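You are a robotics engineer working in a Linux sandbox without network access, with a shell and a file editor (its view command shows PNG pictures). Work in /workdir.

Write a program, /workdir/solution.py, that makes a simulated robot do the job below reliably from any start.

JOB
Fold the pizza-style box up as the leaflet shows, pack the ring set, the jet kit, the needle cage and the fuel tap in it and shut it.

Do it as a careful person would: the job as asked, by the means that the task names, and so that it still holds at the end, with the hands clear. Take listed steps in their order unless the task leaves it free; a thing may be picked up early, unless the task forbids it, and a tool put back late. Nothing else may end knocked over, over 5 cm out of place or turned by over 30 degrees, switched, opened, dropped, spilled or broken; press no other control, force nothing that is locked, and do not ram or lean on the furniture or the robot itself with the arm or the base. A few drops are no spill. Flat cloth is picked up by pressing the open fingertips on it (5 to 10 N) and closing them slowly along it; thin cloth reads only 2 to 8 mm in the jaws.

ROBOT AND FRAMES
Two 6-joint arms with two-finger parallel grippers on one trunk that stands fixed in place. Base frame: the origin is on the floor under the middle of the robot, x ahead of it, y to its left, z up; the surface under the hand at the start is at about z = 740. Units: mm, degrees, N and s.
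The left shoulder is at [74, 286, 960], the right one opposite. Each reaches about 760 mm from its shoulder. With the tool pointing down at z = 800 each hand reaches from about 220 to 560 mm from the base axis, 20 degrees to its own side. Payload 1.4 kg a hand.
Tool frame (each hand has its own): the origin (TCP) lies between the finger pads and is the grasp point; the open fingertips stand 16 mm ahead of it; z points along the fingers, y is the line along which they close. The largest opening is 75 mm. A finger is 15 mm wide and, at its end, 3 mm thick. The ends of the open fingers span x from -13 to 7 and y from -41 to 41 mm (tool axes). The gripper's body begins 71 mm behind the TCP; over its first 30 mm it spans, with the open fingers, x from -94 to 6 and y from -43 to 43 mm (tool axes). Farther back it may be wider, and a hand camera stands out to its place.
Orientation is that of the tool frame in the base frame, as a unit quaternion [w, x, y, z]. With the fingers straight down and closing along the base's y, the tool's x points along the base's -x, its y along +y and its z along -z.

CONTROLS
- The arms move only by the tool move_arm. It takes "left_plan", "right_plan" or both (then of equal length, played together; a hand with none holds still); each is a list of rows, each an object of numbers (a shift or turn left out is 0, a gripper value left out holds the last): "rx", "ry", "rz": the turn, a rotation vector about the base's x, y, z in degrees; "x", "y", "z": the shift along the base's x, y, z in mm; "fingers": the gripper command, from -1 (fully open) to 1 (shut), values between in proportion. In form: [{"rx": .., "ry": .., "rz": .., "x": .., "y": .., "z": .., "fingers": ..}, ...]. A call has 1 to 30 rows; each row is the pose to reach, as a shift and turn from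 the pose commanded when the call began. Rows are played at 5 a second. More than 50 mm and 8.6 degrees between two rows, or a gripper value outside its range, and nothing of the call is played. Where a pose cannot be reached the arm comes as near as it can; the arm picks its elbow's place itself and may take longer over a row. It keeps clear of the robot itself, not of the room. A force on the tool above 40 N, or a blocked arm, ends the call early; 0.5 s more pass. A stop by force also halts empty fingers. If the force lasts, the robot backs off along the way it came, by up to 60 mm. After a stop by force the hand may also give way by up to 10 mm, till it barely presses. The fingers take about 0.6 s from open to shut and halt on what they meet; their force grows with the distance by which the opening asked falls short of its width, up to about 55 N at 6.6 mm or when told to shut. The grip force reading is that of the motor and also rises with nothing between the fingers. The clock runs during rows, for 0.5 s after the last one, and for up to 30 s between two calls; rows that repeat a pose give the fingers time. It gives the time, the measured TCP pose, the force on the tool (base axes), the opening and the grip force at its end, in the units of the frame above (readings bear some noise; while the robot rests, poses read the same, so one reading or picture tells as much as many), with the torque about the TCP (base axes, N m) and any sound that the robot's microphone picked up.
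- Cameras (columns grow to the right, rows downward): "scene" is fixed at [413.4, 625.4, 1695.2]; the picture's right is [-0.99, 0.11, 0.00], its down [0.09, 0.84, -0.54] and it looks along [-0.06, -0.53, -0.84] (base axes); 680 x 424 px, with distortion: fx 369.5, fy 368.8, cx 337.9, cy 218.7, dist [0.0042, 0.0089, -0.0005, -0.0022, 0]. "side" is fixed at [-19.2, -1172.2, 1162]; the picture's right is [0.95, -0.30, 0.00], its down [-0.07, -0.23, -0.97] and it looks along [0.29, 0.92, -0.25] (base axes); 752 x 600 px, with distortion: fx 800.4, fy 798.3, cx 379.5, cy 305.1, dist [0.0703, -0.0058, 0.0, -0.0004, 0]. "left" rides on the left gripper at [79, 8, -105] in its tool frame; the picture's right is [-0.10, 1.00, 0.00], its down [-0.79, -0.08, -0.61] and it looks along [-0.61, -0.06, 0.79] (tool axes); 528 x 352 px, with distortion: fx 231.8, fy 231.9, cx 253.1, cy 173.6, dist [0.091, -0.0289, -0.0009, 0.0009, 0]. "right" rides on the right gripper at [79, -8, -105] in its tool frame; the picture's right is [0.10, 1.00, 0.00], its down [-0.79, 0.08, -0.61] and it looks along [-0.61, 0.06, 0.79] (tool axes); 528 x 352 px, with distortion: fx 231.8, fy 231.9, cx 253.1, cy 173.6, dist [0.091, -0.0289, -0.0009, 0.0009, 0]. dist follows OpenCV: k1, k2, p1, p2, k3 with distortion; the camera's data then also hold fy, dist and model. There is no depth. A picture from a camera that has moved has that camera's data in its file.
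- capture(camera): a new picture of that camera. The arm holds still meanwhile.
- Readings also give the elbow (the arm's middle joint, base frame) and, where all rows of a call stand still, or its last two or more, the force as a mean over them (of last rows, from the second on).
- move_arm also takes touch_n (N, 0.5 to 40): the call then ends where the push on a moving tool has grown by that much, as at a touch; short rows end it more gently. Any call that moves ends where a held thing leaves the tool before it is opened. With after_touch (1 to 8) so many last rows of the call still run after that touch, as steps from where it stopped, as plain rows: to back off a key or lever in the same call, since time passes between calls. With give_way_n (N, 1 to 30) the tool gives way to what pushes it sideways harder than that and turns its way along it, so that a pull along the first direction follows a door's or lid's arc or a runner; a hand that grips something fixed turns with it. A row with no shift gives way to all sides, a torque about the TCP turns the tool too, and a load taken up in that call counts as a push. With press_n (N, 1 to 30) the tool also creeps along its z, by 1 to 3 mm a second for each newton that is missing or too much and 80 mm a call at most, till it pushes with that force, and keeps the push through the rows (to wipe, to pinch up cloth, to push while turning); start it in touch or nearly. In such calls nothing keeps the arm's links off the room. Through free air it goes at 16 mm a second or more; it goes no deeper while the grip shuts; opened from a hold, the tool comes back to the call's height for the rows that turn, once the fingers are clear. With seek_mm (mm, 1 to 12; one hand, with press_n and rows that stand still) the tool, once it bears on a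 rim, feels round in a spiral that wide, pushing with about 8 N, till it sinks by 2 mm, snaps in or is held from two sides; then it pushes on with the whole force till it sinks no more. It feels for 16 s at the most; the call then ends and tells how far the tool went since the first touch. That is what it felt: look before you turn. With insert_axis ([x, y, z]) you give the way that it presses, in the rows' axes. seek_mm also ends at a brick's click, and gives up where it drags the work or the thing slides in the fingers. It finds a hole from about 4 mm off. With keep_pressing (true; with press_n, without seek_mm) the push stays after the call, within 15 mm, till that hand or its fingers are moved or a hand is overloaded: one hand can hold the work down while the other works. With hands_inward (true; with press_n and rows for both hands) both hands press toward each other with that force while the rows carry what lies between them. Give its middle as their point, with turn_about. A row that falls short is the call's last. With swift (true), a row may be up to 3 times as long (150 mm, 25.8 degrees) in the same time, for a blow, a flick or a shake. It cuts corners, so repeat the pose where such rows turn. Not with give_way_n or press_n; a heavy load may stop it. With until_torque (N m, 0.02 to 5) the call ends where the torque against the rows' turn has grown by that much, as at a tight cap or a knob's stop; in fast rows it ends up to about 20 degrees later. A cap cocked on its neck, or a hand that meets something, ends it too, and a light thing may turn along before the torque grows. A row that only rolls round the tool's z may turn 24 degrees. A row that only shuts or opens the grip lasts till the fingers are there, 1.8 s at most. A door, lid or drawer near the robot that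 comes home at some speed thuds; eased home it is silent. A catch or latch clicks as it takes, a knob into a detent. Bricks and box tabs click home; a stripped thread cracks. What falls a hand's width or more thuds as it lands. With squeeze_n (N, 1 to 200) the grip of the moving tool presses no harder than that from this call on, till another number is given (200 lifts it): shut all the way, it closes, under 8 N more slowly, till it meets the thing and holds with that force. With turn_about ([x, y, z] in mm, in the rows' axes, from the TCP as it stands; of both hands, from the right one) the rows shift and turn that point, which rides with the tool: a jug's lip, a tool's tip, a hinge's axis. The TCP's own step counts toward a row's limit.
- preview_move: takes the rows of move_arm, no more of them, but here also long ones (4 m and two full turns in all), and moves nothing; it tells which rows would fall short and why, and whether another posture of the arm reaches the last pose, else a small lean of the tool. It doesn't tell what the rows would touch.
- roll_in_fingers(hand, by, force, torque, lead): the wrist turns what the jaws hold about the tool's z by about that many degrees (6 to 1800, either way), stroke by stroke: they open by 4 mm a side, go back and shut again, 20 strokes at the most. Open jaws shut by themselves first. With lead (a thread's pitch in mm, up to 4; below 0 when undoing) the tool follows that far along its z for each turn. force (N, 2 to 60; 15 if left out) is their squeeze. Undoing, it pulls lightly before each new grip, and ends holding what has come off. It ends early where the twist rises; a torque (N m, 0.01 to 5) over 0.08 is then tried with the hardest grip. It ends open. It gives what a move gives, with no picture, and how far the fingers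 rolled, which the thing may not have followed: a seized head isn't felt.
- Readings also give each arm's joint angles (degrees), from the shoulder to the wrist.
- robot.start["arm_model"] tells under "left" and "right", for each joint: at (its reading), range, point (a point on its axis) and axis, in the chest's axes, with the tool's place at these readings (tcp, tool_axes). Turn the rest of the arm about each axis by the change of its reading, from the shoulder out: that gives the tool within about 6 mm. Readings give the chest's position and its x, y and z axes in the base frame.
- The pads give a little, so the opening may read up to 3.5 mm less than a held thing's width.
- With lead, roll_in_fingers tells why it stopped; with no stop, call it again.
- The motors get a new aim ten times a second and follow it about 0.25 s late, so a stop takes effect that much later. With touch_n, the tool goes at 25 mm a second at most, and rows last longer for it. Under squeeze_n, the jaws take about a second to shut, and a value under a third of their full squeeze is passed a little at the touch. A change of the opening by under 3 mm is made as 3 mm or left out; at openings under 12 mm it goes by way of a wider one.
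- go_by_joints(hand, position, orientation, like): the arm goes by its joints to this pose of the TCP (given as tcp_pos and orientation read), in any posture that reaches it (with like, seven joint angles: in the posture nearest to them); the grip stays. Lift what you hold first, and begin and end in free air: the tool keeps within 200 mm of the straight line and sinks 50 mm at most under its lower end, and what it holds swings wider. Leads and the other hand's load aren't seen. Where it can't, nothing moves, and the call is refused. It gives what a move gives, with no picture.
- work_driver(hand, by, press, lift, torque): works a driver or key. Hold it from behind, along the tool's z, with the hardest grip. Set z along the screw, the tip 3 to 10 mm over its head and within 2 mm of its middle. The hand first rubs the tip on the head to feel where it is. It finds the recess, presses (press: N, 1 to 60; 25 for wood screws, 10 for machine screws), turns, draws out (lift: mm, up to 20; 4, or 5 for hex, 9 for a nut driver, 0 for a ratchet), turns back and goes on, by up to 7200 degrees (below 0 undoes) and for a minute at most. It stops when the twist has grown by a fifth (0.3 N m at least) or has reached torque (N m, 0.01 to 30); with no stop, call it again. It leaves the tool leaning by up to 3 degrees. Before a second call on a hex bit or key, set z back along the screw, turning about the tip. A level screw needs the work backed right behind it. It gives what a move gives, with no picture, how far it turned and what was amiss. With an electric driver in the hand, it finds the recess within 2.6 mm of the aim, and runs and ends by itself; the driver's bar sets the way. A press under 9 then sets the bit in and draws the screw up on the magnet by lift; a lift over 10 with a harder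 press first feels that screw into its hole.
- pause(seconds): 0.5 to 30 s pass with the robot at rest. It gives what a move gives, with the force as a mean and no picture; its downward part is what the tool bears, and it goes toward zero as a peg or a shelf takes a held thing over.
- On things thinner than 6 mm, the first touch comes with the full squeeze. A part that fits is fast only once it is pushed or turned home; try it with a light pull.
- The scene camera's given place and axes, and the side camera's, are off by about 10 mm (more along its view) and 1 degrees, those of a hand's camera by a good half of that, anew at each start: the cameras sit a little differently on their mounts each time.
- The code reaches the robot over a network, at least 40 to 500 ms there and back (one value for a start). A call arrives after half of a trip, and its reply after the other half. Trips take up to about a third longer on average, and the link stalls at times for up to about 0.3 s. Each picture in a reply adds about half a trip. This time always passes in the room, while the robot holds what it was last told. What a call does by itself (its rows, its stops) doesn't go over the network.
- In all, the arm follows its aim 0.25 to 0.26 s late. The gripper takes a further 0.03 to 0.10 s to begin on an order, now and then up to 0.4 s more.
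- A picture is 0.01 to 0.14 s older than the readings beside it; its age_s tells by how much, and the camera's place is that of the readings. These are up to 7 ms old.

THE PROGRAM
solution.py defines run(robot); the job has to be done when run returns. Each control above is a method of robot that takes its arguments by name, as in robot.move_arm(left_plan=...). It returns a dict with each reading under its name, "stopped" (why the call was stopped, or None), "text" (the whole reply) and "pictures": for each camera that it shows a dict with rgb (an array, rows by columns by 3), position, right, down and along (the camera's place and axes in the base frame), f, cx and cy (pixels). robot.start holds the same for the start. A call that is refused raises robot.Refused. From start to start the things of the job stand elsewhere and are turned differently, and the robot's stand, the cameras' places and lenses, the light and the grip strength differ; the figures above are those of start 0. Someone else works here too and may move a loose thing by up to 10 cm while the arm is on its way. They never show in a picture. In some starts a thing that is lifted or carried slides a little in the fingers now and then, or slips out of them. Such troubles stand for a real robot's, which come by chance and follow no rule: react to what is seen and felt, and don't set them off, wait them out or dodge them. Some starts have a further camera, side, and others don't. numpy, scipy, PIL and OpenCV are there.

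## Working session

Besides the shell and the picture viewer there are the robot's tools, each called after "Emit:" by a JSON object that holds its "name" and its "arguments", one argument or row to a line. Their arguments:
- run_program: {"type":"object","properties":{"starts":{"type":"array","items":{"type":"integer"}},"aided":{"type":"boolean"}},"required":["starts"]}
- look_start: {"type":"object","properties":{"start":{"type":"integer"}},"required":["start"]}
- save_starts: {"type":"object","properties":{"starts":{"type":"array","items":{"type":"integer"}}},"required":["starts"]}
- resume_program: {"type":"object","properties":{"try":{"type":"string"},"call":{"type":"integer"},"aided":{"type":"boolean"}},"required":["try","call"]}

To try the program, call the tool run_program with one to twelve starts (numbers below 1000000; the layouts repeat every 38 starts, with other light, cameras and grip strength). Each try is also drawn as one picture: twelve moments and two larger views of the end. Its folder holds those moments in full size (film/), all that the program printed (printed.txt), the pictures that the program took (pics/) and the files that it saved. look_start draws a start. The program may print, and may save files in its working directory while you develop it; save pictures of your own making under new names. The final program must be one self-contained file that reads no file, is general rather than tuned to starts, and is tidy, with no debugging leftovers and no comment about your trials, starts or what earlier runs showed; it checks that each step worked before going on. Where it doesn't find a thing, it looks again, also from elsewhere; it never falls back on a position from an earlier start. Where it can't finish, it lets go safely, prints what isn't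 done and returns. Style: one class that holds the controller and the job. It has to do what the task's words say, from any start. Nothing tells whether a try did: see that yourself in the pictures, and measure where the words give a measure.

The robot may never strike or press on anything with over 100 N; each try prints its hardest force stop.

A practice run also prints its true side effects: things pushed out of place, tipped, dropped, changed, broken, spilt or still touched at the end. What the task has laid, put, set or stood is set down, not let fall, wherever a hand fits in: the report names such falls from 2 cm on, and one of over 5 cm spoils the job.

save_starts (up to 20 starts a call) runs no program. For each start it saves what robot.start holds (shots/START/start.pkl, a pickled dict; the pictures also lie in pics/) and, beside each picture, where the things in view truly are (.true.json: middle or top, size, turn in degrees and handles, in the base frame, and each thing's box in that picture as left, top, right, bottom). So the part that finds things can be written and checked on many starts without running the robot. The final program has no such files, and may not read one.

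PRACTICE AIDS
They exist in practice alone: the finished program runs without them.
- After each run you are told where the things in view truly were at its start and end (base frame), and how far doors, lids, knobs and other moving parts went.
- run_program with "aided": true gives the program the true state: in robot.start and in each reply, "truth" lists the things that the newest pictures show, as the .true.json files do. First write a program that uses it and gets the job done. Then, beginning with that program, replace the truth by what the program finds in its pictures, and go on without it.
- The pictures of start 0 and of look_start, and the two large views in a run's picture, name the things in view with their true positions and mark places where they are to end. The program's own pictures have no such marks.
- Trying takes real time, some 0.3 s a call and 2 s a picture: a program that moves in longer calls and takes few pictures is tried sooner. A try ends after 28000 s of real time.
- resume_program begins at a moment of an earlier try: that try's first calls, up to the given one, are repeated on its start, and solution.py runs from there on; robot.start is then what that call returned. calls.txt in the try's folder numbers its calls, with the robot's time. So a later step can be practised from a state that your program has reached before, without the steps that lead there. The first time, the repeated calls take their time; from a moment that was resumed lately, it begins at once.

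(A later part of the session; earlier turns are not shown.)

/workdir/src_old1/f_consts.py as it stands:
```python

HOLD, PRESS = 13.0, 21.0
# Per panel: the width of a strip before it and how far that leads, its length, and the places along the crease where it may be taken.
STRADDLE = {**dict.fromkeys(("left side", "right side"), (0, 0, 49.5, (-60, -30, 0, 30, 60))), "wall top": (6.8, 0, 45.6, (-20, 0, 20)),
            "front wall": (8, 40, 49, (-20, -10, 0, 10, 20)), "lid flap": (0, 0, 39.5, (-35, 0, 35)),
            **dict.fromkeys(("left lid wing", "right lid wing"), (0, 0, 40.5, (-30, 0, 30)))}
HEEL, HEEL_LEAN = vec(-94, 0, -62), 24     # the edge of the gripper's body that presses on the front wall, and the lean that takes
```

```bash
cd /workdir; cat src/c_control.py; cat src/f_consts.py
```

```text
# ---------------------------------------------------------------- the controller and the job

# What is estimated: the box's pose, each arm's joint and place errors, and the creases' angles.
BOX, PLACE = np.arange(6), np.array([0, 1, 5])
ERRORS = {"left": np.arange(6, 15), "right": np.arange(15, 24)}
ANGLE = {name: 24 + i for i, name in enumerate(CREASES)}
DOUBT = np.r_[30, 30, 0.3, 0.05, 0.05, 8, np.tile([1.2, 1.5, 1.5, 2.5, 2.5, 2.5, 2, 2, 2], 2), np.full(len(CREASES), 0.2)]


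class BoxPacker:
    def __init__(self, robot):
        self.robot, self.reply = robot, robot.start
        self.state, self.cov = np.zeros(len(DOUBT)), np.diag(DOUBT ** 2)
        self.state[:3] = 400, 100, TABLE
        self.mount = {h: (CAMERA_AXES[h], vec(79, 8 * SIDE[h], -105)) for h in HANDS}
        self.sent = {h: self.reading(h) for h in HANDS}     # the pose last commanded
        self.aim = {h: self.joints(h) for h in HANDS}       # the joint readings last aimed at
        self.way = {h: np.zeros(6) for h in HANDS}          # the way each joint last went
        self.load = {h: np.zeros(6) for h in HANDS}         # the push last asked for, and its place in the tool frame
        self.adrift = dict.fromkeys(HANDS, 0.0)             # the variance that a stop has left in the commanded joints
        self.holder = None                                  # the hand that holds the box still
        self.stage = None                                   # the station that the box is at
        self.stations = {}                                  # the stations that had to be shifted
        self.enough = dict.fromkeys(HANDS, 0.43)            # the share of edges that must fit in a hand's next look
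        self.locked = False                                 # whether the front wall's tabs are home
        self.table = vec(150, -600)                         # the near edge and the right end of the table
        self.room = np.zeros((0, 2))                        # places well within the table's edges
        self.leaflet = np.zeros((0, 3))                     # points on the leaflet's face
        self.parts = {}                                     # where each part was last seen or set down
        self.blue = {}                                      # the table's hues in each camera

    # ------------------------------------------------------------ where things are

    def reading(self, hand):
        """The tool's pose as the robot reads it."""
        w, x, y, z = self.reply[hand + "_orientation"]
        return vec(*self.reply[hand + "_tcp_pos"]), Rotation.from_quat([x, y, z, w]).as_matrix()

    def joints(self, hand):
        return inverse(hand, *self.reading(hand))[0]

    def width(self, hand):
        return self.reply[hand + "_width"]

    def lag(self, hand):
        """How far a hand is from where it was sent."""
        return np.linalg.norm(self.sent[hand][0] - self.reading(hand)[0])

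    def box(self):
        """The box frame's origin and axes in the base frame."""
        return self.state[:3].copy(), rz(self.state[5]) @ ry(self.state[4]) @ rx(self.state[3])

    def angles(self):
        return {name: self.state[i] for name, i in ANGLE.items()}

    def arm(self, hand, q=None):
        """Like forward, but where the arm truly is when its joints read q."""
        error = self.state[ERRORS[hand]]
        p, R, places, axes = forward(hand, (self.joints(hand) - SLACK * self.way[hand] if q is None else q) + error[:6])
        return p + error[6:], R, places + error[6:], axes

    def pose(self, hand, q=None):
        """The tool's true pose in the box frame."""
        return self.in_box(*self.arm(hand, q)[:2])

    def in_box(self, p, R):
        """A pose of the base frame in the box frame."""
        origin, axes = self.box()
        return (p - origin) @ axes, axes.T @ R

    def solve(self, hand, p, R):
        """The joint readings for a true pose in the box frame, and their room."""
        (origin, axes), error = self.box(), self.state[ERRORS[hand]]
        q = inverse(hand, origin + axes @ p - error[6:], axes @ R)
        return q[0] - error[:6], q[1]

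    def doubt(self, indices, spread):
        """Makes some of the estimates less certain."""
        self.cov[indices, indices] += np.square(spread)

    def expect(self, name, angle, spread):
        """Forgets what was known about a crease's angle."""
        i = ANGLE[name]
        self.state[i], self.cov[i], self.cov[:, i] = angle, 0, 0
        self.cov[i, i] = spread ** 2

    # ------------------------------------------------------------ moving

    def give(self, hand, q, load):
        """How far the joints yield to a push (box frame) at a place on the tool."""
        p, R, places, axes = forward(hand, q)
        return np.degrees(np.cross(axes, p + R @ load[3:] - places) @ (self.box()[1] @ load[:3]) / 1000 / STIFFNESS)

    def commands(self, hand, path, loads, rows):
        """The poses to command so that the soft joints, with their friction and the load, follow a path."""
        poses, last, way = [], self.joints(hand) - SLACK * self.way[hand], np.zeros(6)
        for i in range(rows):
            q, load = path[min(i, len(path) - 1)], loads[min(i, len(loads) - 1)]
            moves = abs(q - last) > 0.05
            way, last = np.where(moves, np.sign(q - last), way), np.where(moves, q, last)
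            places, give = forward(hand, q)[2], self.give(hand, q, load)
            burden = 0.022 * np.linalg.norm((places[3] + places[4] - 2 * places[1])[:2]) / 2 - give[1]
            command = q + SAG + (FRICTION + SLACK + vec(0, 0.1, 0, 0, 0, 0) * abs(burden)) * way + give
            poses.append(forward(hand, np.clip(command, LIMITS[:, 0] + 0.5, LIMITS[:, 1] - 0.5))[:2])
        self.aim[hand], self.load[hand], self.way[hand] = q, load, np.where(way != 0, way, self.way[hand])
        return poses

    def listen(self, reply):
        """Notes the click of the front wall's tabs, with whatever reply it comes."""
        self.locked = self.locked or "click" in reply["text"]
        return reply

    def send(self, **arguments):
        """Moves the arms and keeps the reply."""
        self.reply = self.listen(self.robot.move_arm(**arguments))
        if self.reply["stopped"]:
            self.resume(*HANDS)

    def play(self, paths, widths={}, loads={}, rest=1, free=False, **options):
        """Plays paths of joint readings with their openings and loads; False if the robot cut them short."""
        rows, start = max(map(len, paths.values())) + rest, {h: self.joints(h) for h in paths}
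        poses = {h: [self.sent[h]] + self.commands(h, path, np.atleast_2d(loads.get(h, self.load[h])), rows)
                 for h, path in paths.items()}
        steps = []
        for i in range(rows):
            moves = {h: (*P[i], P[i + 1][0] - P[i][0], turn_of(P[i + 1][1] @ P[i][1].T)) for h, P in poses.items()}
            n = 1 + int(max(max(np.linalg.norm(shift) / 49, np.linalg.norm(rot) / 8.5) for _, _, shift, rot in moves.values()))
            steps += [(i, {h: (p + shift * k / n, turn(rot * k / n) @ R) for h, (p, R, shift, rot) in moves.items()})
                      for k in range(1, n + 1)]
        whole = True
        while steps and whole:
            part, steps, plans = steps[:30], steps[30:], {}
            before = dict(self.sent)
            for h in paths:
                (p0, R0), plans[h + "_plan"] = self.sent[h], []
                for i, step in part:
                    row = dict(zip(("x", "y", "z", "rx", "ry", "rz"), np.r_[step[h][0] - p0, turn_of(step[h][1] @ R0.T)].tolist()))
                    if widths.get(h) is not None:
                        row["fingers"] = float(np.clip(1 - 2 * np.take(widths[h], i, mode="clip") / OPEN, -1, 1))
                    plans[h + "_plan"].append(row)
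                self.sent[h] = part[-1][1][h]
            self.send(**plans, **options)
            short = re.search(r"out of reach.*?row (\d+).*?short by ([\d.]+)", self.reply["text"])
            whole = not (self.reply["stopped"] or short)
            if short and not self.reply["stopped"]:
                for h in paths:
                    (p, R), (p1, _) = ([before[h]] + [step[h] for _, step in part])[int(short[1]) - 1:][:2]
                    self.resume(h)
                    self.sent[h] = p + (p1 - p) * max(0, 1 - float(short[2]) / (np.linalg.norm(p1 - p) + 0.1)), R
        for h in paths:
            moved = np.minimum(abs(self.joints(h) - start[h]), 30)
            self.doubt(ERRORS[h][:6], np.sqrt(0.003 * moved + 0.0001 * moved ** 2) + np.minimum(moved, 0.3) * vec(2, 2, 2, 4, 4, 4) / 10)
            if free and rest and self.lag(h) > 45:
                self.resume(h)
                whole = False
            if free and whole and rest and self.adrift[h] > 0.01:
                gain = self.adrift[h] / (self.adrift[h] + 0.05 + 0.1 * (moved.max() > 12))
                short = (self.aim[h] + SLACK * self.way[h] - self.joints(h)) * (moved > 0.1)
                self.sent[h] = forward(h, inverse(h, *self.sent[h])[0] - gain * short)[:2]
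                self.adrift[h] *= 1 - gain
        return whole

    def follow(self, hand, poses, width=None, load=None, **options):
        """Moves one hand through poses in the box frame."""
        return self.play({hand: [self.nearest(hand, *pose) for pose in poses]}, {hand: width},
                         {} if load is None else {hand: load}, **options)

    def grip(self, hand, width, squeeze=200):
        """Moves the fingers alone and returns their opening."""
        self.send(**{hand + "_plan": [{"fingers": 1 - 2 * width / OPEN}]}, squeeze_n=squeeze)
        return self.width(hand)

    def resume(self, *hands):
        """Takes up the measured poses as the commanded ones, as the robot does after a stop."""
        for h in hands:
            self.sent[h], self.aim[h], self.adrift[h], self.load[h] = self.reading(h), self.joints(h), 4.0, np.zeros(6)

    def steer(self, hand, poses, widths, loads, ends):
        """Like follow, but in parts that end at these rows; each part makes up for the lag that the last one left."""
        offset = np.zeros(3)
        for a, b in zip((0, *ends), (*ends, len(poses))):
            self.follow(hand, [(p + offset, R) for p, R in poses[a:b]], widths[a:b], loads[a:b])
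            offset = np.clip(offset + 0.7 * (poses[b - 1][0] - self.pose(hand)[0]), -10, 10)

    def line(self, start, end, step=30):
        """Poses on the straight way between two poses."""
        (p0, R0), (p, R) = start, end
        rot = turn_of(R @ R0.T)
        n = 1 + int(max(np.linalg.norm(p - p0), 5 * np.linalg.norm(rot)) / step)
        return [(p0 + (p - p0) * k / n, turn(rot * k / n) @ R0) for k in range(1, n + 1)]

    def go(self, hand, p, R, width=None, load=None, step=30, **options):
        """Moves one hand straight to a pose in the box frame."""
        return self.follow(hand, self.line(self.pose(hand, self.aim[hand]), (p, R), step), width, load, **options)

    def insist(self, hand, pose, width=None):
        """Goes to a pose with no load, taking the move up again where the robot stops it."""
        return any(self.go(hand, *pose, width, np.zeros(6), free=True) for _ in range(4))

    def nearest(self, hand, p, R):
        """Joint readings that put the tool at p, leaning it outward from R as far as that needs."""
        q, room = self.solve(hand, p, R)
        if room > 0:
            return q
        level = self.box()[1].T @ forward(hand, q)[3][1]
        tries = [self.solve(hand, p, turn(-level * lean) @ R) for lean in range(0, 61, 4)]
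        return next((q for q, room in tries if room > 2), max(tries, key=lambda t: t[1])[0])

    # ------------------------------------------------------------ keeping clear

    def obstacles(self, angles={}, touched=()):
        """The raised panels, with these angles changed, and the parts.

        Gives their axes, shifts, bounds and rim points, and which of them may be touched."""
        blocks = []
        for i, (R, shift) in enumerate(zip(*frames({**self.angles(), **angles}))):
            rim = RIMS[i] @ R.T + shift
            if rim[:, 2].max() > 6:
                blocks.append((R, shift, LOW[i], HIGH[i], NAMES[i] in touched, rim))
        for name, place in self.parts.items():
            if name not in touched:
                (shift, R), corner = self.in_box(vec(*place[:2], TABLE), rz(place[2])), vec(*PARTS[name][0]) * (0.5, 0.5, 1)
                rim = np.array(list(product((-1, -0.5, 0, 0.5, 1), (-1, 0, 1), (1,)))) * corner @ R.T + shift
                blocks.append((R, shift, corner * (-1, -1, 0), corner, False, rim))
        far_below = np.eye(3), np.zeros(3), LOW[0] - 99 * UP, HIGH[0] - 99 * UP, False, -99 * UP[None]
        *columns, rims = zip(*blocks, far_below)
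        return (*map(np.array, columns), np.vstack(rims), np.repeat(columns[-1], [len(rim) for rim in rims]))

    def clearance(self, hand, q, width, obstacles):
        """The room round a hand to the table, the box and what stands near; the fingers' ends need less."""
        p, R = self.pose(hand, q)
        axes, shifts, low, high, touched, rims, rim_touched = obstacles
        own = hand_points(width)
        points, rims = own @ R.T + p, (rims - p) @ R
        room = (points[8:, 2] + np.interp(own[8:, 2], (-20, 10), (0, 12))).min()
        gaps = box_distance((points - shifts[:, None]) @ axes, low[:, None], high[:, None])
        for gap, z, touch in ((gaps, own[:, 2], touched[:, None]), (hand_distance(rims, width) - CARD / 2, rims[:, 2], rim_touched)):
            grace = np.where(touch, np.interp(z, (-45, -15), (3, 25)), np.interp(z, (-30, 10), (-4, 0)))
            room = min(room, (gap + grace).min())
        centres, radii = balls(hand, q)
        return min(room, body_gap(hand, q, width), (cdist(self.leaflet, centres) - radii).min(initial=99) - 10)

    def rate(self, hand, poses, widths, obstacles, press=0):
        """How well a hand can take these poses (the least of its margins, up to what is ample), and its joint path."""
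        path, worst = [], 12
        for pose in poses:
            q, room = self.solve(hand, *pose)
            path.append(q)
            worst = min(worst, room * 1.5 - 3)
            if worst <= 0:
                return worst, path
        for i, q in enumerate(path):
            width = np.take(widths, i, mode="clip")
            worst = worst > 0 and min(worst, self.clearance(hand, q, width, obstacles[min(i, len(obstacles) - 1)]))
            if press and worst > 0:
                worst = min(worst, body_gap(hand, q + self.give(hand, q, vec(0, 0, -press, 0, 0, TIP)), width))
        return worst, path

    def route(self, hand, goal, height):
        """Joint path up to a height, across and down to the goal."""
        ends = []
        for q in (self.aim[hand], goal):
            p, R = self.pose(hand, q)
            n = int(np.ceil(max(0, height - p[2]) / 35))
            ends.append([q] + [self.nearest(hand, p + UP * (height - p[2]) * k / n, R) for k in range(1, n + 1)])
        a, b = ends[0][-1], ends[1][-1]
        (p0, R0), (p1, R1) = forward(hand, a)[:2], forward(hand, b)[:2]
        n = 1 + int(max(np.linalg.norm(p1 - p0) / 42, np.linalg.norm(turn_of(R1 @ R0.T)) / 7.5, abs(b - a).max() / 8))
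        across = list(np.linspace(a, b, n + 1)[1:])
        return ends[0][1:] + across + ends[1][-2::-1], across[:-1]

    def park(self, hand):
        """Takes a hand up and out to its own side."""
        pose = self.in_box(vec(300, 400 * SIDE[hand], TABLE + 190), ry(-15) @ DOWN)
        self.travel(hand, self.nearest(hand, *pose), rest=0, alone=True)

    def make_room(self, hand, path):
        """Parks the other hand if it is near this hand's path."""
        other = OTHER[hand]
        if min(gap_between(balls(hand, q), balls(other, self.aim[other])) for q in path) < 70:
            self.let_go()
            self.park(other)

    def travel(self, hand, goal, width=None, rest=2, alone=False, later=()):
        """Brings a hand to these joint readings over all that is in the way; parks the other hand if that is near."""
        if self.holder == hand:
            self.holder = None
        opening = self.width(hand) if width is None else width
        distance = np.linalg.norm(self.pose(hand, goal)[0] - self.pose(hand)[0])
        near = distance < 80 and abs(goal - self.aim[hand]).max() < 30
        best, obstacles = None, self.obstacles()
        for height in (0,) * bool(near) + (85, 120, 170, 230, 290):
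            path, across = self.route(hand, goal, height)
            room = min([25] + [self.clearance(hand, q, max(opening, self.width(hand)), obstacles) for q in across])
            if best is None or room > best[0]:
                best = room, path
            if room > 10:
                break
        path = best[1]
        if not alone and self.holder is None:
            self.make_room(hand, [*path, *later])
        widths = None if width is None else [self.width(hand)] * min(2, len(path) - 1) + [width]
        return self.play({hand: path}, {hand: widths}, {hand: np.zeros(6)}, rest=rest, free=True)



# ---------------------------------------------------------------- the work

HOLD, PRESS = 13.0, 21.0                    # the pushes that hold the box still, and the card down beside a crease
# Per panel: the width of a strip before it, its length, and the places along the crease where it may be taken.
STRADDLE = {"left side": (0, 49.5, (-60, -30, 0, 30, 60)), "right side": (0, 49.5, (-60, -30, 0, 30, 60)),
            "wall top": (6.8, 45.6, (-20, 0, 20)), "lid flap": (0, 41, (-35, 0, 35)),
            "left lid wing": (0, 41, (-30, 0, 30)), "right lid wing": (0, 41, (-30, 0, 30))}
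# The edge of the gripper's body that presses on the front wall, and the lean that this takes.
HEEL, HEEL_LEAN = vec(-94, 0, -62), 24
# The fits from which a part counts as found, as worth reaching for, and as worth a look.
SURE, LIKELY, FAINT = 0.68, 0.44, 0.22
# Where the right hand seeks a part that is not in its place.
SPOTS = ((320, -340), (240, -430), (205, -290), (480, -380), (620, -220), (470, -140), (310, -140), (230, -150), (400, 20))
# Where the left and the right hand look at the table from: place and roll.
STANCES = (((250, 210, 1000, 0), (250, -260, 1000, 0)), ((400, 120, 950, -30), (420, -230, 930, 20)),
           ((330, 330, 960, 20), (330, -380, 940, -15)), ((200, 180, 980, -20), (195, -420, 980, -10)))
# Ways to lift a flat panel: the inner fingertip's distance from the crease, the tool's tilt, its push inward,
# and where the load lies.
STYLES = ((14, -3, 4, (0.18, 0.3)), (52, -2.4, 0, (0.18, 0.3)), (52, -2.4, 4, (0.2, 0.3, 0.4)))
PAD = vec(-3, 0, 7)                         # the middle of what the fingers hold a part with
# Where the box is best worked on, near to and far from the robot.
STATIONS = {
    "front": ((365, -55, 10), (445, -145, -6)),
    "right back ear": ((380, 85, -4), (445, 45, 12)),
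    "left back ear": ((380, 85, -6), (445, 60, -14)),
    "back": ((380, 85, -6), (445, 140, 1)),
    "lid": ((380, 10, -8), (445, 0, -8)),
}
SIDES = ("left side", "right side")
FRONT = ("front wall", "wall top", "inner wall", "left front ear", "right front ear")
```

```bash
cd /workdir; cat src/i_parts.py; cat src/j_job.py
```

```text
    # ------------------------------------------------------------ the parts

    def part_grip(self, place, way, lean, short, level=0):
        """The pose that holds a part whose underside lies at a place, so far short of its middle and over the table."""
        heading = rz(place[2] + way)
        R = heading @ ry(-lean) @ DOWN
        p = vec(*place[:2], 0) - R @ PAD - heading[:, 0] * short
        p[2] = TABLE + level + np.interp(lean, (45, 53), (2, 13)) - (R @ fingertip(R, -UP))[2]
        return self.in_box(p, R)

    def sight(self, name, highs=(0,)):
        """Seeks a part in a new picture, with a liking for its last place.

        Gives the fit, the place, and by which of these heights the hand is higher than it reads."""
        view, last, found = self.view("right", self.capture("right")), self.parts.get(name, np.zeros(3)), [(0, None, 0)]
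        for high in highs:
            place, score = find_part((*view[:-1], view[-1] + UP * (high + 2)), name, self.table)
            if score:
                found.append((score - high ** 2 / 1e4 + 0.08 * (np.linalg.norm((place - last)[:2]) < 25), place, high))
        return max(found, key=lambda sighting: sighting[0])

    def seek(self, name, glimpses=()):
        """Looks for a part where it was last, all over its half of the table, and at whatever is a little like it."""
        last = [self.parts[name][:2]] if name in self.parts else []
        spots, sightings, done = [*last, *glimpses, *SPOTS], [], []
        while spots and len(done) < 2 * len(SPOTS):
            done.append(spots.pop(0))
            spot, obstacles, options = self.in_box(vec(*done[-1], TABLE), DOWN)[0], [self.obstacles()], []
            for R, cost in self.leanings("right", spot, range(-30, 51, 10), range(-90, 91, 30)):
                score, path = self.rate("right", [(spot - R[:, 2] * 145, R)], OPEN, obstacles)
                options += [(score - 4 * cost, path[0])] * int(score > 4)
            if options:
                self.travel("right", self.choose(options, name), OPEN)
                score, place, _ = self.sight(name, (-12, 0))
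                sightings.append((score, place))
                if score > SURE:
                    break
                if score > FAINT and cdist([place[:2]], done).min() > 35:
                    spots.insert(0, place[:2])
        self.parts[name] = self.choose([sighting for sighting in sightings if sighting[0] > LIKELY], f"find the {name}")

    def packed(self, name):
        """Whether a part was last seen within the box's walls."""
        return name in self.parts and abs(self.in_box(vec(*self.parts[name][:2], TABLE), DOWN)[0]).max() < 72

    def plan_move(self, name, targets, level, failed):
        """Plans a part's move to one of these (cost, place) targets, or gives None.

        A plan is the grip, the part's width in it, the opening for it, and the pose and the place to set it down at."""
        (length, width, _), floor = PARTS[name][0], CARD * self.packed(name)
        obstacles, options = [self.obstacles({}, [name])], []
        for way, lean, short in product(range(0, 360, 90), (*range(-30, 41, 10), 45, 49, 53), (0, 13)):
            size = length if way % 180 else width
            if level and size > width + 5 or short and lean < 40:
                continue
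            for opening, skew in product((OPEN, size + 14)[:1 + (size < 58)], (0, -12, 12, -24, 24)[:1 if size > 62 else 5]):
                p, R = self.part_grip(self.parts[name], way + skew, lean, short, floor)
                score, path = self.rate("right", [(p + UP * z, R) for z in (0, 25, 60)], opening, obstacles)
                if score > 0:
                    misses = sum(abs(grip[0] - way) < 45 and grip[1] == lean for grip in failed)
                    score = min(score, 8) - (OPEN - opening) / 2 - 8 * misses
                    break
            else:
                continue
            for cost, place in targets:
                ends = []
                for swing in (0, 180) if level else (-way,):
                    p, R = self.part_grip(place, way + swing - (way % 180 if level else 0), lean, short, level)
                    room, end = self.rate("right", [(p, R), (p + UP * (66 if level else 30), R)], size + 10, obstacles)
                    if room > 0:
                        awkward = abs(lean - 10) / 10 + abs(skew) / 5 + (size - width) / 3 + short / 4
                        total = score + min(room, 6) - cost - awkward
                        plan = (way + skew, lean, short), size, opening, (p, R), place + (0, 0, swing * (not level))
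                        ends.append((total - abs(end[0] - path[0]).max() / 60, plan))
                options += ends
                if ends:
                    break
        return self.choose(options, name) if options else None

    def move_part(self, name, targets, level=0, goes=8):
        """Takes a part to the first of some places that can be reached; False if none can."""
        failed = []
        for _ in range(goes):
            if name not in self.parts:
                self.seek(name)
            if level and np.linalg.norm((self.parts[name] - targets()[0][1])[:2]) < 15:
                return True
            before, floor = self.parts[name], CARD * self.packed(name)
            plan = self.plan_move(name, targets(), level, failed)
            if plan is None:
                return False
            grip, size, opening, end, place = plan
            (p, R), hover = self.part_grip(before, *grip), 52 + max(grip[1], 0) * 0.6 + 6 * floor
            if not self.travel("right", self.nearest("right", p + UP * hover, R), OPEN):
                failed.append(grip)
                continue
            score, seen, high = self.sight(name, range(-18, 7, 6))
            if score < SURE:
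                failed.append(grip)
                self.seek(name, [seen[:2]] if score > FAINT else [])
                continue
            self.parts[name] = seen
            period = 90 if PARTS[name][0][0] == PARTS[name][0][1] else 180
            change = seen - before
            change[2] = (change[2] + period / 2) % period - period / 2
            if np.linalg.norm(change / (25, 25, 15)) > 1:
                continue
            p, R = self.part_grip(before + change, *grip, floor - 0.7 * high)
            heights = np.array((42, 30, 22, 15, 9, 4, 0)) + np.r_[6 * floor, 8 * floor, 4 * floor, np.zeros(4)]
            self.steer("right", [(p + UP * z, R) for z in heights], [opening] * 7, [np.zeros(6)] * 7, (2,))
            if -6 < self.grip("right", 0, 25) - size < 6:
                try:
                    arrived = self.carry(name, end, level or floor)
                except RuntimeError:
                    self.travel("right", self.nearest("right", p + UP * 30, R))
                    self.set_down((p, R), size)
                    raise
                if arrived:
                    self.set_down(end, size)
                    self.parts[name] = place
                    score, seen, _ = self.sight(name)
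                    if score > LIKELY and np.linalg.norm((seen - place)[:2]) < 50:
                        return True
                    self.seek(name)
                    if self.packed(name) or not level:
                        return True
                    continue
            failed.append(grip)
            (p, R), _ = self.pose("right"), self.grip("right", opening)
            self.follow("right", [(p + UP * z, R) for z in (15, 35, 55)], free=True)
            self.parts[name] = vec(*self.arm("right")[0][:2], before[2])
            self.seek(name)
        raise RuntimeError(f"pick up the {name}")

    def carry(self, name, end, boxed):
        """Carries a part to over a pose, low but clear of the other parts and the walls; False if it slips out."""
        (p, R), width, goal = self.pose("right", self.aim["right"]), self.width("right"), self.nearest("right", *end)
        n = 3 + int(max(np.linalg.norm(end[0] - p) / 30, abs(goal - self.aim["right"]).max() / 7))
        others = [self.in_box(vec(*place[:2], TABLE), DOWN)[0][:2] for other, place in self.parts.items() if other != name]
        poses = [(p + UP * 15, R)]
        for at, q in zip(np.linspace(p, end[0], n), np.linspace(self.aim["right"], goal, n)):
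            high = np.interp(cdist([at[:2]], np.reshape(others, (-1, 2))).min(initial=999), (65, 110), (47, 32))
            if boxed:
                high = max(high, np.interp(box_distance(at[:2], -90, 90), (60, 110), (66, 32)))
            poses.append((at + UP * high, self.pose("right", q)[1]))
        poses.append((end[0] + UP * (42 if boxed else 32), end[1]))
        self.make_room("right", [self.nearest("right", *pose) for pose in poses])
        there = self.follow("right", poses, rest=2, free=True)
        for _ in range(3):
            if abs(self.width("right") - width) > 5:
                return False
            if there and (abs(end[0][:2]).max() > 90 or self.look("right")):
                break
            there = self.travel("right", self.nearest("right", *poses[-1]))
        return abs(self.width("right") - width) < 5

    def set_down(self, end, size):
        """Lowers a part till it stands, lets go of it and lifts the hand."""
        (p, R), high = end, self.pose("right")[0][2] - end[0][2]
        heights = [high, *np.arange(high - 4, 14, -12), 11, 6, 1, -2]
        self.steer("right", [(p + UP * z, R) for z in heights], [0] * len(heights), [np.zeros(6)] * len(heights), (2,))
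        self.grip("right", min(size + 10, OPEN))
        p, R = self.pose("right")
        self.follow("right", [(p + UP * z, R) for z in (8, 25, 50, 75)], free=True)

    def standing(self, place):
        """A score for how well the box, at a place, lies on the table and keeps clear of the leaflet's foot."""
        rim = np.vstack([points @ R.T + shift for points, R, shift in zip(RIMS, *frames(self.angles()))])[::3]
        ahead, aside = (self.leaflet[self.leaflet[:, 2] == TABLE, :2] - place[:2] - (rim @ rz(place[2]).T)[:, None, :2]).T
        gap = np.where(abs(aside) < 12, ahead, np.hypot(ahead, aside)).min(initial=40)
        return gap / 2 - max(0, self.table[0] + 90 - place[0]) / 3

    def station(self, name):
        """The place for the box that suits a stage of the work."""
        if name in self.stations:
            return self.stations[name]
        (near, far), options = np.array(STATIONS[name], float), []
        for x, swing in product(range(350, 451, 5), (0, -4, 4, 8)):
            place = near + (far - near) * (x - near[0]) / (far[0] - near[0]) + (0, 0, swing)
            options.append((self.standing(place) - abs(x - near[0]) / 15 - abs(swing) / 2, place))
        return self.choose(options, "find a place for the box")

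    def in_way(self, places):
        """How deep places lie in the room that the blank needs on its way to its first station and there."""
        depths = []
        for x, y, swing in np.linspace(self.state[PLACE], self.station("front"), 5)[1:]:
            local = (places - (x, y)) @ rz(swing)[:2, :2]
            depths.append(np.minimum(200 - abs(local[..., 0]), local[..., 1] + np.interp(abs(local[..., 0]), (130, 200), (310, 215))))
        return np.max(depths, 0)

    def free_places(self, name, cost):
        """Places where a part can stand free on the table, the cheapest first."""
        places = self.room[(self.room < (680, 0)).all(1)]
        others = [place[:2] for other, place in self.parts.items() if other != name]
        places = places[(cdist(places, np.reshape(others, (-1, 2))).min(1, initial=99) > 76) & (cdist(places, self.leaflet[:, :2]).min(1, initial=99) > 70)]
        costs = cost(places)
        return [(costs[i], vec(*places[i], atan(places[i, 1] + 300, places[i, 0] - 60))) for i in np.argsort(costs)[:40]]

    def clear_way(self):
        """Sets the parts that lie where the box is folded aside."""
        def cost(places):
            reach = np.linalg.norm(places - (60, -300), axis=1)
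            return np.maximum(self.in_way(places) + 10, 0) / 2 + abs(reach - 300) / 60 + places[:, 1] / 100

        for name in sorted(PARTS, key=lambda n: self.parts.get(n, (0, 0))[1]):
            if name not in self.parts or self.in_way(self.parts[name][:2]) > 0:
                self.move_part(name, lambda: self.free_places(name, cost))

    def pack(self, name):
        """Puts a part in its place in the box, by way of a better place on the table if need be."""
        def slot():
            origin, axes = self.box()
            return [(0, vec(*(origin + axes @ (*PARTS[name][3], 0))[:2], self.state[5] + 90))]

        def cost(places):
            return np.linalg.norm(places - self.state[:2] - (0, -260), axis=1) / 30

        for _ in range(2):
            if self.move_part(name, slot, CARD) or self.packed(name):
                return
            self.move_part(name, lambda: self.free_places(name, cost))
        raise RuntimeError(f"reach the {name}")

    # ------------------------------------------------------------ the job

    def fold_sides(self):
        """Folds both sides up, and each once more if it has sagged meanwhile."""
        sides = list(SIDES[::1 if self.state[0] > 385 else -1])
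        try:
            self.fold_flat(sides[0], 76, "front")
        except RuntimeError:
            sides.reverse()
            self.fold_flat(sides[0], 76, "front")
        for side in sides[::-1]:
            self.fold_flat(side, 76, "front")

    def turn_front_ears(self):
        self.slide("front")
        for ear in ("right front ear", "left front ear"):
            self.turn_ear(ear, 71, 100)

    def turn_back_ears(self):
        for ear, slack in (("right back ear", 1), ("left back ear", 1.5)):
            self.slide(ear, slack)
            self.turn_ear(ear, 86, 100)

    def fold_wings(self):
        """Creases the lid's flap and wings while the lid still lies on the table."""
        for name, goal in (("lid flap", 80), ("left lid wing", 90), ("right lid wing", 90)):
            self.fold_flat(name, goal, "back")

    def lift_lid(self):
        """Breaks the back wall's crease, so that the wall and the lid stay well off the table."""
        self.slide("lid")
        for low in (65, 65, 45, 35, 35):
            wall, lid = self.angles()["back wall"], self.angles()["lid"]
            if wall + lid < 10:
                self.raise_lid()
            else:
                self.stand_lid(low)
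                if self.angles()["back wall"] > 24:
                    return
        raise RuntimeError("stand the back wall and the lid up")

    def pack_parts(self):
        for name in PARTS:
            self.pack(name)

    def retire(self):
        """Lets go of the card and takes both hands well clear."""
        self.let_go()
        for hand in HANDS:
            if 1.2 < self.width(hand) < 10:
                self.grip(hand, 30)
            self.park(hand)

    def attempt(self, *actions):
        """Does these actions and tells whether they came to their end."""
        try:
            for action in actions:
                action()
            return True
        except Exception as trouble:
            print("Could not", trouble if isinstance(trouble, RuntimeError) else f"go on: {trouble!r}")
            return False

    def steps(self):
        """The job's steps, in their order, under their names."""
        return {"find the blank and the parts": self.survey, "make room for the blank": self.clear_way,
                "fold the sides up": self.fold_sides, "turn the front ears in": self.turn_front_ears,
                "fold and lock the front wall": self.fold_front, "turn the back ears in": self.turn_back_ears,
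                "fold the lid's wings and flap": self.fold_wings, "raise the back wall and the lid": self.lift_lid,
                "pack the parts": self.pack_parts, "shut the box": self.shut}

    def work(self):
        """Takes the steps in their order; one that fails is taken once more after a new look at the box."""
        left = self.steps()
        for words, step in self.steps().items():
            if not (self.attempt(step) or self.attempt(self.search, step)):
                break
            del left[words]
        self.attempt(self.retire)
        print("Not done: " + "; ".join(left) + "." if left else "The box is folded, packed and shut.")


def run(robot):
    BoxPacker(robot).work()
```

```bash
cd /workdir; cat src/d_look.py
```

```text
    # ------------------------------------------------------------ looking

    def capture(self, camera):
        return self.listen(self.robot.capture(camera=camera))["pictures"][camera]

    def camera(self, hand):
        """A hand camera's true axes and place, and the axis and the pivot (none for a shift) of each of its errors."""
        p, R, places, axes = self.arm(hand)
        errors = [*zip(axes, places), *((a, None) for a in np.eye(3))]
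        return R @ self.mount[hand][0], p + R @ self.mount[hand][1], errors

    def panels(self):
        """The panels' axes and shifts in the base frame."""
        (origin, axes), (Rs, shifts) = self.box(), frames(self.angles())
        return axes @ Rs, origin + shifts @ axes.T

    def hidden(self, name, pic):
        """Where the hands and the arms stand in a picture."""
        R, c, _ = self.camera(name)
        mask = own_hand_mask(pic, self.mount[name], self.width(name))
        for hand in (h for h in HANDS if h != name):
            p, tool, places, _ = self.arm(hand)
            points = hand_points(self.width(hand)) @ tool.T + p
            cube = np.array(list(product((-45, 45), repeat=3)))
            links = [np.vstack([a + cube, b + cube]) for a, b in zip(places[1:4], places[2:5])]
            for lump in (points[:48], points[48:], *links):
                lump = lump[((lump - c) @ R)[:, 2] > 15]
                if len(lump) > 2:
                    pixels = project(pic, lump, R, c).clip(-3000, 3000).astype(np.int32)
                    cv2.fillConvexPoly(mask, cv2.convexHull(pixels), 1)
        return cv2.dilate(mask, np.ones((3, 3), np.uint8)).astype(np.float32)

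    def match_edges(self, hand, pic, layers, span):
        """Seeks each edge that should show within span pixels of its place.

        Against the table it shows by its colour; elsewhere as a step of light, a groove or the dashes of cut flutes."""
        (R, c, _), (axes, shifts), (warmth, light, mask, _) = self.camera(hand), self.panels(), layers
        Rs, ts = axes[EDGE_PANEL], shifts[EDGE_PANEL]
        way = np.einsum("nij,nj->ni", Rs[:, :, :2], EDGE_WAY)
        outward, points = np.cross(way, Rs[:, :, 2]), np.einsum("nij,nj->ni", Rs, np.insert(EDGE_AT, 2, CARD / 2, 1)) + ts
        u, depth = project(pic, points, R, c), (points - c) @ R
        ahead = (depth[:, 2] > 20) & (np.hypot(depth[:, 0], depth[:, 1]) < 1.5 * depth[:, 2])
        shown = within(u, (3, vec(*mask.shape[::-1]) - 4)) & (sample(mask, u[:, None])[:, 0] < 0.5)
        due = np.flatnonzero(ahead & shown)
        if not len(due):
            return due, points[due], u[due], u[due], due, 0
        Rs, way, outward, points, u = (a[due] for a in (Rs, way, outward, points, u))
        panel, kind = EDGE_PANEL[due], EDGE_KIND[due]
        from_above, cut_shows = ((c - points) * Rs[:, :, 2]).sum(1) > 0, (((c - points) * outward).sum(1) > 0) & (kind != GROOVE)
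        near = Rs[:, :, 2] * (from_above[:, None] - 0.5) * CARD
        along = project(pic, points + way, R, c) - u + 1e-9
        normal = unit(along)[:, ::-1] * (-1, 1)
        scale, thick = (((project(pic, points + step, R, c) - u) * normal).sum(1) for step in (outward, near))
        normal, thick, scale = normal * np.sign(scale)[:, None], abs(thick), abs(scale)
        far = np.where(cut_shows[:, None], -near, near)
        on_edge = points + near + outward * (cut_shows - 0.5 - 1.5 * (kind == GROOVE))[:, None]
        beyond = points + far + outward * np.maximum(2.5, 2 / np.maximum(scale, 0.1))[:, None]
        hits, shares = cast(axes, shifts, c, np.vstack([on_edge, beyond]))
        ground = c + (points - c) * ((TABLE - c[2]) / np.minimum(points[:, 2:] - c[2], -1))
        alone, bent, raised = hits[len(u):] < 0, np.r_[0, self.state[24:]][panel], points[:, 2] > TABLE + 8
        dashed = (kind == CUT) & cut_shows & (thick > 0.7) & raised & (abs(EDGE_WAY[due, 1]) > 0.5)
        rim = (kind != GROOVE) & alone & (scale >= 0.2) & (ground[:, :2] > self.table + 5).all(1)
        step = raised & ~alone & ~dashed & ((kind == CUT) | (panel == NAMES.index("wall top")))
        step = np.where(kind == GROOVE, from_above & (bent > 35) & (bent < 100), step) & (scale >= 0.2)
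        groove = (kind == GROOVE) & from_above & (bent <= 35) & (scale > 0.3) & (span <= 8)
        u = project(pic, points + far, R, c)
        at, values = np.arange(-span, span + 0.1, 0.5), np.zeros((len(u), 4 * span + 1))
        pixels = u[:, None] + normal[:, None] * at[:, None]

        def strip(image, these, aside, steps):
            """An image's values so far aside of these edges' trial places and so many mm along them."""
            line = (pixels + (normal * np.reshape(aside, (-1, 1)))[:, None])[these]
            return sample(image, line[:, :, None] + along[these, None, None] * np.reshape(steps, (-1, 1)))

        if rim.any():
            drop = (strip(warmth, rim, -1, (-2, 0, 2)) - strip(warmth, rim, 1, (-2, 0, 2))).mean(2)
            values[rim] = np.minimum(np.where(cut_shows[rim, None], drop[..., 1], drop[..., 0]) / 12, 6)
        if step.any():
            drop = strip(light, step, -1, (-3, -1, 1, 3)) - strip(light, step, 1, (-3, -1, 1, 3))
            values[step] = abs(drop.mean(2)) / 0.11
        if groove.any():
            sides, middle = (np.mean([strip(light, groove, s * np.maximum(3 * scale, 2), (-4, -2, 0, 2, 4)) for s in ss], (0, 3)) for ss in ((-1, 1), (-0.3, 0, 0.3)))
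            values[groove] = (sides - middle) / 0.025
        if dashed.any():
            inner, middle, outer = (strip(light, dashed, s * (0.8 * thick + 1) - thick, range(-6, 7)) for s in (-1, 0, 1))
            values[dashed] += (np.clip(np.minimum(inner, outer) - middle, 0, 1).mean(2) + abs(middle[..., 2:] - middle[..., :-2]).mean(2)) / 0.135
        offset, height = peaks(values * (sample(mask, pixels) < 0.5), at, span)
        uncovered = (1 - shares[:len(u)]) * np.linalg.norm(points - c, axis=1) < 0.8
        trust = np.select([rim | dashed, step, groove], [1, 0.5, 0.3]) * uncovered
        trust /= np.maximum((np.maximum(1 - cdist(u, u) / 4, 0) * (abs(normal @ normal.T) > 0.9)) @ (trust > 0), 1)
        keep, local = (trust > 0) & (height > 1), np.c_[EDGE_AT[due], CARD * (from_above != cut_shows)]
        return panel[keep], local[keep], (u + normal * offset[:, None])[keep], normal[keep], trust[keep], trust.sum()

    def misfit(self, hand, pic, layers):
        """At how many places of a picture the table shows where the box should, or card where the table should."""
        (R, c, _), (_, _, mask, tones) = self.camera(hand), layers
        points = c + np.insert(grid((-1.1, -0.75), (1.15, 0.62), 0.03).reshape(-1, 2), 2, 1, 1) @ R.T
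        u, ground = project(pic, points, R, c), c + (points - c) * ((TABLE - c[2]) / np.minimum(points[:, 2:] - c[2], -0.01))
        shown = within(u, (1, vec(*mask.shape[::-1]) - 2)) & (sample(mask, u[:, None])[:, 0] < 0.5)
        tones, card = sample(tones, u[shown, None])[:, 0], cast(*self.panels(), c, points[shown])[0] >= 0
        bare = within(ground[shown, :2], (self.table + 15, (self.leaflet[:, 0].min(initial=900) + 60, 500)))
        return np.where(card, within(tones, SHADED_BLUE), within(tones, BROWN) & bare).sum()

    def layers(self, hand, pic):
        """A picture's warmth, its light, where the hands hide it, and its hues.

        The warmth comes twice: blind to shade on the table, and blind to shade on the card."""
        (r, g, b), (_, tones, hidden, *_) = np.moveaxis(cv2.GaussianBlur(pic["rgb"].astype(np.float32), (0, 0), 0.6), -1, 0), self.view(hand, pic)
        return np.dstack([1.3 * r - b, 0.82 * r - 1.5 * b]), np.log(r + g + 10), hidden, tones

    def fit(self, hand, pic, layers, spans=(18, 11, 7, 4, 3)):
        """Fits the box's model to a picture, which corrects the box's pose, its angles and the camera's errors.

        Gives how many edge points fit and how many should show."""
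        before, prior = self.state.copy(), np.linalg.inv(self.cov)
        for span in spans:
            panel, local, found, normal, trust, due = self.match_edges(hand, pic, layers, span)
            for _ in range(2):
                (R, c, errors), (axes, shifts), (origin, box) = self.camera(hand), self.panels(), self.box()
                points = np.einsum("nij,nj->ni", axes[panel], local) + shifts[panel]
                u = project(pic, points, R, c)
                miss = ((u - found) * normal).sum(1)
                nudged = [project(pic, points + e / 10, R, c) for e in np.eye(3)]
                slope = np.stack([((v - u) * normal).sum(1) * 10 for v in nudged], 1)
                moment = np.radians(np.cross(points, slope))

                def effect(axis, pivot):
                    return slope @ axis if pivot is None else moment @ axis - np.radians(slope @ np.cross(axis, pivot))

                J = np.zeros((len(miss), len(before)))
                J[:, ERRORS[hand]] = -np.array([effect(*error) for error in errors]).T
                J[:, BOX] = np.c_[slope, np.array([effect(axis, origin) for axis in (box[:, 0], box[:, 1], UP)]).T]
                for i, (_, middle, axis, _) in enumerate(list(PANELS.values())[1:]):
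                    pivot = axes[i + 1] @ (*middle, CARD / 2) + shifts[i + 1]
                    J[:, 24 + i] = CARRIED_BY[panel, i] * effect(axes[i + 1] @ (*axis, 0), pivot)
                weight = trust / (1 + (miss * 5 / span) ** 2) / max(1.2, span / 3) ** 2
                information = J.T @ (J * weight[:, None]) + prior
                gradient = J.T @ (weight * miss) + prior @ (self.state - before)
                self.state = self.state - np.linalg.solve(information, gradient)
                self.state[24:] = np.clip(self.state[24:], -3, 125)
        self.cov = np.linalg.inv((information + information.T) / 2)
        return trust @ np.exp(-(miss / 2) ** 2), due

    def locate(self, hand, pic, guesses=()):
        """Fits a picture, also from other guesses at some angles and at the box's place.

        Gives the share of edges that fit, or 0 if too few do."""
        layers, first, cov = self.layers(hand, pic), self.state, self.cov
        loose = cov + np.diag(np.r_[144, 144, 0, 0, 0, 6, np.zeros(len(first) - 6)])

        def attempt(start, spread, spans, cost):
            self.state, self.cov = start, spread
            good, due = self.fit(hand, pic, layers, spans)
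            strain = np.log1p(((self.state - first) ** 2 / (np.diag(cov) + 0.2))[np.r_[PLACE, 24:len(first)]] / 2).sum()
            score = good - 0.4 * due - 0.3 * self.misfit(hand, pic, layers) - cost - strain
            return score, (self.state, self.cov, good / (due + 5))

        def guessed(guess, shift):
            start, scale, named = first.copy(), np.ones(len(first)), [ANGLE[name] for name in guess]
            start[:2] += shift
            start[named], scale[named] = list(guess.values()), np.minimum(5 / np.sqrt(np.diag(cov)[named]), 1)
            return attempt(start, loose * np.outer(scale, scale), (26, 13, 6), 0)

        tries = [attempt(first, cov, (18, 11, 7, 4, 3), 0)]
        for enough, starts in ((0.7 + bool(guesses), [(guess, 0) for guess in ({}, *guesses)]),
                               (0.55, [({}, 24 * vec(cos(a), sin(a))) for a in range(0, 360, 60)]),
                               (0.4, [({}, 50 * vec(cos(a), sin(a))) for a in range(0, 360, 36)])):
            if self.choose(tries, "see the box")[2] < enough:
                rough = sorted((guessed(*start) for start in starts), key=lambda pair: -pair[0])
                tries += [attempt(state, loose, (7, 4, 3), 2) for _, (state, *_) in rough[:2]]
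        state, spread, share = self.choose(tries, "see the box")
        jumped = np.linalg.norm((state - first)[:2]) > 12 + 4 * np.sqrt(cov[0, 0] + cov[1, 1])
        seen = share > (0.7 if jumped else self.enough[hand])
        self.state, self.cov = (state, spread) if seen else (first, cov)
        return share * seen

    def look(self, hand, guesses=()):
        """Looks at the box; if it isn't about where it should be, seeks it from high over the table and gives False.

        If it then turns out not to have moved, the view was poor, and this hand's next look need not fit as well."""
        place, seen = self.state[:2].copy(), self.locate(hand, self.capture(hand), guesses) > 0
        if not seen:
            self.search(guesses)
        self.enough[hand] = 0.3 if not seen and np.linalg.norm(self.state[:2] - place) < 25 else 0.43
        return seen

    def search(self, guesses=()):
        """Lets go of the box and seeks it from one stance after the other."""
        self.let_go()
        for stance in STANCES:
            for hand in HANDS:
                self.travel(hand, stance_joints(hand, stance), alone=True)
            if self.regain({hand: self.capture(hand) for hand in HANDS}, guesses):
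                return
        raise RuntimeError("find the box")

    def regain(self, pics, guesses):
        """Fits pictures from afar, at the box's last place and where its outline shows; keeps a fit that is good."""
        self.doubt(list(ANGLE.values()), [3 * (angle > 10 and not (self.locked and name in FRONT + SIDES)) for name, angle in self.angles().items()])
        last, tries = (self.state, self.cov), []
        for seek in (False, True):
            self.state, self.cov = (part.copy() for part in last)
            if not seek or self.find_box([self.view(*item) for item in pics.items()], range(-48, 49, 4), 160):
                tries.append((sum([self.locate(*item, guesses) for item in pics.items()]), (self.state, self.cov)))
        share, fitted = max(tries, key=lambda pair: pair[0])
        self.state, self.cov = fitted if share > 0.6 else last
        return share > 0.6

    def gauge(self, hand, shares):
        """Measures how far a panel has risen, from a second viewpoint too if the first tells little."""
        guesses = [{name: a * share for name, share in shares.items()} for a in range(0, 100, 13)]
        named = [ANGLE[name] for name in shares]
        if self.look(hand, guesses) and self.cov[np.ix_(named, named)].sum() > 5 and self.state[named].sum() < 45:
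            (p, R), out, obstacles = self.pose(hand), crease(next(iter(shares)), {})[2], [self.obstacles()]
            for aside in (85, 60, -110):
                score, path = self.rate(hand, [(p + out * aside + UP * 25, R)], OPEN, obstacles)
                if score > 3:
                    self.travel(hand, path[0])
                    self.doubt(named, 5)
                    return self.look(hand, guesses)

    def approach(self, hand, p, R, width, later=()):
        """Brings a hand to a pose and looks; False if the box turns out to lie elsewhere."""
        self.travel(hand, self.nearest(hand, p, R), width, later=later)
        return self.look(hand) and np.linalg.norm(self.pose(hand)[0] - p) < 30

    def view(self, hand, pic):
        """A picture's hues less those of the table, where the hands hide it, and its camera."""
        tones, hidden = hues(cv2.GaussianBlur(pic["rgb"], (0, 0), 0.7)), self.hidden(hand, pic)
        table = (tones[..., 0] < -0.15) & (tones[..., 2] > 4) & (hidden < 0.5)
        if table.sum() > 15000 or hand not in self.blue:
            self.blue[hand] = np.median(tones[table], 0)
        return pic, tones - self.blue[hand], hidden, *self.camera(hand)[:2]

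    def find_box(self, views, turns, reach):
        """Seeks the box's outline on the table, at these turns from its last place and within reach of it."""
        step, start, best = 5, self.state[PLACE], (400, None)
        places, shifts = grid((-300, -900), (1100, 900), step), grid((-reach, -reach), (reach, reach), step)
        tops = [top_view(view, places, TABLE) for view in views]
        fields = [(shown & (places > self.table).all(2)) * (2.0 * within(tones, BROWN) - 1) for tones, shown in tops]
        for swing in turns:
            self.state[5], scores = start[2] + swing, 0
            for view, field in zip(views, fields):
                mask, corner = shadow(self.outlines(), view[-1], TABLE, step)
                scores = scores + sample(overlap(field, mask), (corner + shifts - places[0, 0])[..., ::-1] / step)
            if scores.max() > best[0]:
                best = scores.max(), start + (*shifts.reshape(-1, 2)[scores.argmax()], swing)
        self.state[PLACE] = start if best[1] is None else best[1]
        self.cov[PLACE], self.cov[:, PLACE] = 0, 0
        self.doubt(PLACE, (30, 30, 6))
        return best[1] is not None

    def spread(self, stance):
        """Brings both hands, open, to poses high over the table."""
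        paths = {}
        for hand in HANDS:
            q = stance_joints(hand, stance)
            paths[hand] = list(np.linspace(self.aim[hand], q, 2 + int(abs(q - self.aim[hand]).max() / 7))[1:])
        self.play(paths, dict.fromkeys(HANDS, OPEN), dict.fromkeys(HANDS, np.zeros(6)), rest=2, free=True)

    def survey(self):
        """Finds the cameras' mounts, the blank, the table's edges, the leaflet and the parts."""
        views, found, fits = [], False, dict.fromkeys(HANDS, 0.5)
        for stance in STANCES:
            self.spread(stance)
            pics = {hand: self.capture(hand) for hand in HANDS}
            for hand in (h for h in HANDS if fits[h] < 0.75):
                mount, fit = camera_mount(pics[hand], hand, self.width(hand))
                if fit > fits[hand]:
                    self.mount[hand], fits[hand] = mount, fit
            found = found or self.find_box([self.view(hand, pics[hand]) for hand in HANDS], range(-80, 81, 4), 400)
            for hand in HANDS:
                if found:
                    self.fit(hand, pics[hand], self.layers(hand, pics[hand]), (28, 20, 12, 7, 4, 3))
                views.append(self.view(hand, pics[hand]))
            if found and len(views) > 2:
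                self.map_table(views)
                sightings = {name: max((find_part(view, name, self.table) for view in views), key=lambda s: s[1]) for name in PARTS}
                self.parts = {name: place for name, (place, score) in sightings.items() if score > LIKELY}
                if min(score for _, score in sightings.values()) > SURE:
                    break
        if not found:
            raise RuntimeError("find the blank")
        self.map_table(views)

    def outlines(self):
        """The panels' outlines in the base frame."""
        return [np.insert(outline, 2, 0, 1) @ R.T + shift for outline, R, shift in zip(OUTLINES, *self.panels())]

    def map_table(self, views):
        """Finds the table's edges, the room on it, and the leaflet that stands behind the blank."""
        places = grid((100, -700), (900, 700), 5)
        seen, free, blank = np.zeros((3, *places.shape[:2]), np.uint8)
        for view in views:
            tones, shown = top_view(view, places, TABLE)
            seen |= shown
            free |= shown & within(tones, BLUE)
        for outline in self.outlines() + [footprint(name, place, 12) for name, place in self.parts.items()]:
            cv2.fillPoly(blank, [((outline[:, :2] - places[0, 0]) / 5).round().astype(np.int32)[:, ::-1]], 1)
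        blank = cv2.dilate(blank, np.ones((3, 3), np.uint8))
        top = cv2.morphologyEx(free, cv2.MORPH_OPEN, np.ones((9, 9), np.uint8))
        near = np.argmax(top.sum(1) > 30)
        self.table = places[near, np.argmax(top[near:near + 70].sum(0) > 15)]
        whole = cv2.morphologyEx(top | blank, cv2.MORPH_CLOSE, np.ones((13, 13), np.uint8))
        inland = (cv2.distanceTransform(whole, cv2.DIST_L2, 5) > 9) & (places[..., 0] > self.table[0] + 42)
        self.room = places[::3, ::3][inland[::3, ::3]]
        other = seen & (1 - (free | blank))
        other &= cv2.dilate(cv2.morphologyEx(other, cv2.MORPH_OPEN, np.ones((13, 19), np.uint8)), np.ones((7, 9), np.uint8))
        other[:near + 45] = 0
        foot = [places[np.argmax(column), j] for j, column in enumerate(other.T) if j % 4 == 0 and column.any()]
        self.leaflet = np.array([(x + 0.45 * h, y, TABLE + h) for x, y in foot if y > self.table[1] for h in range(0, 271, 30)]).reshape(-1, 3)
```

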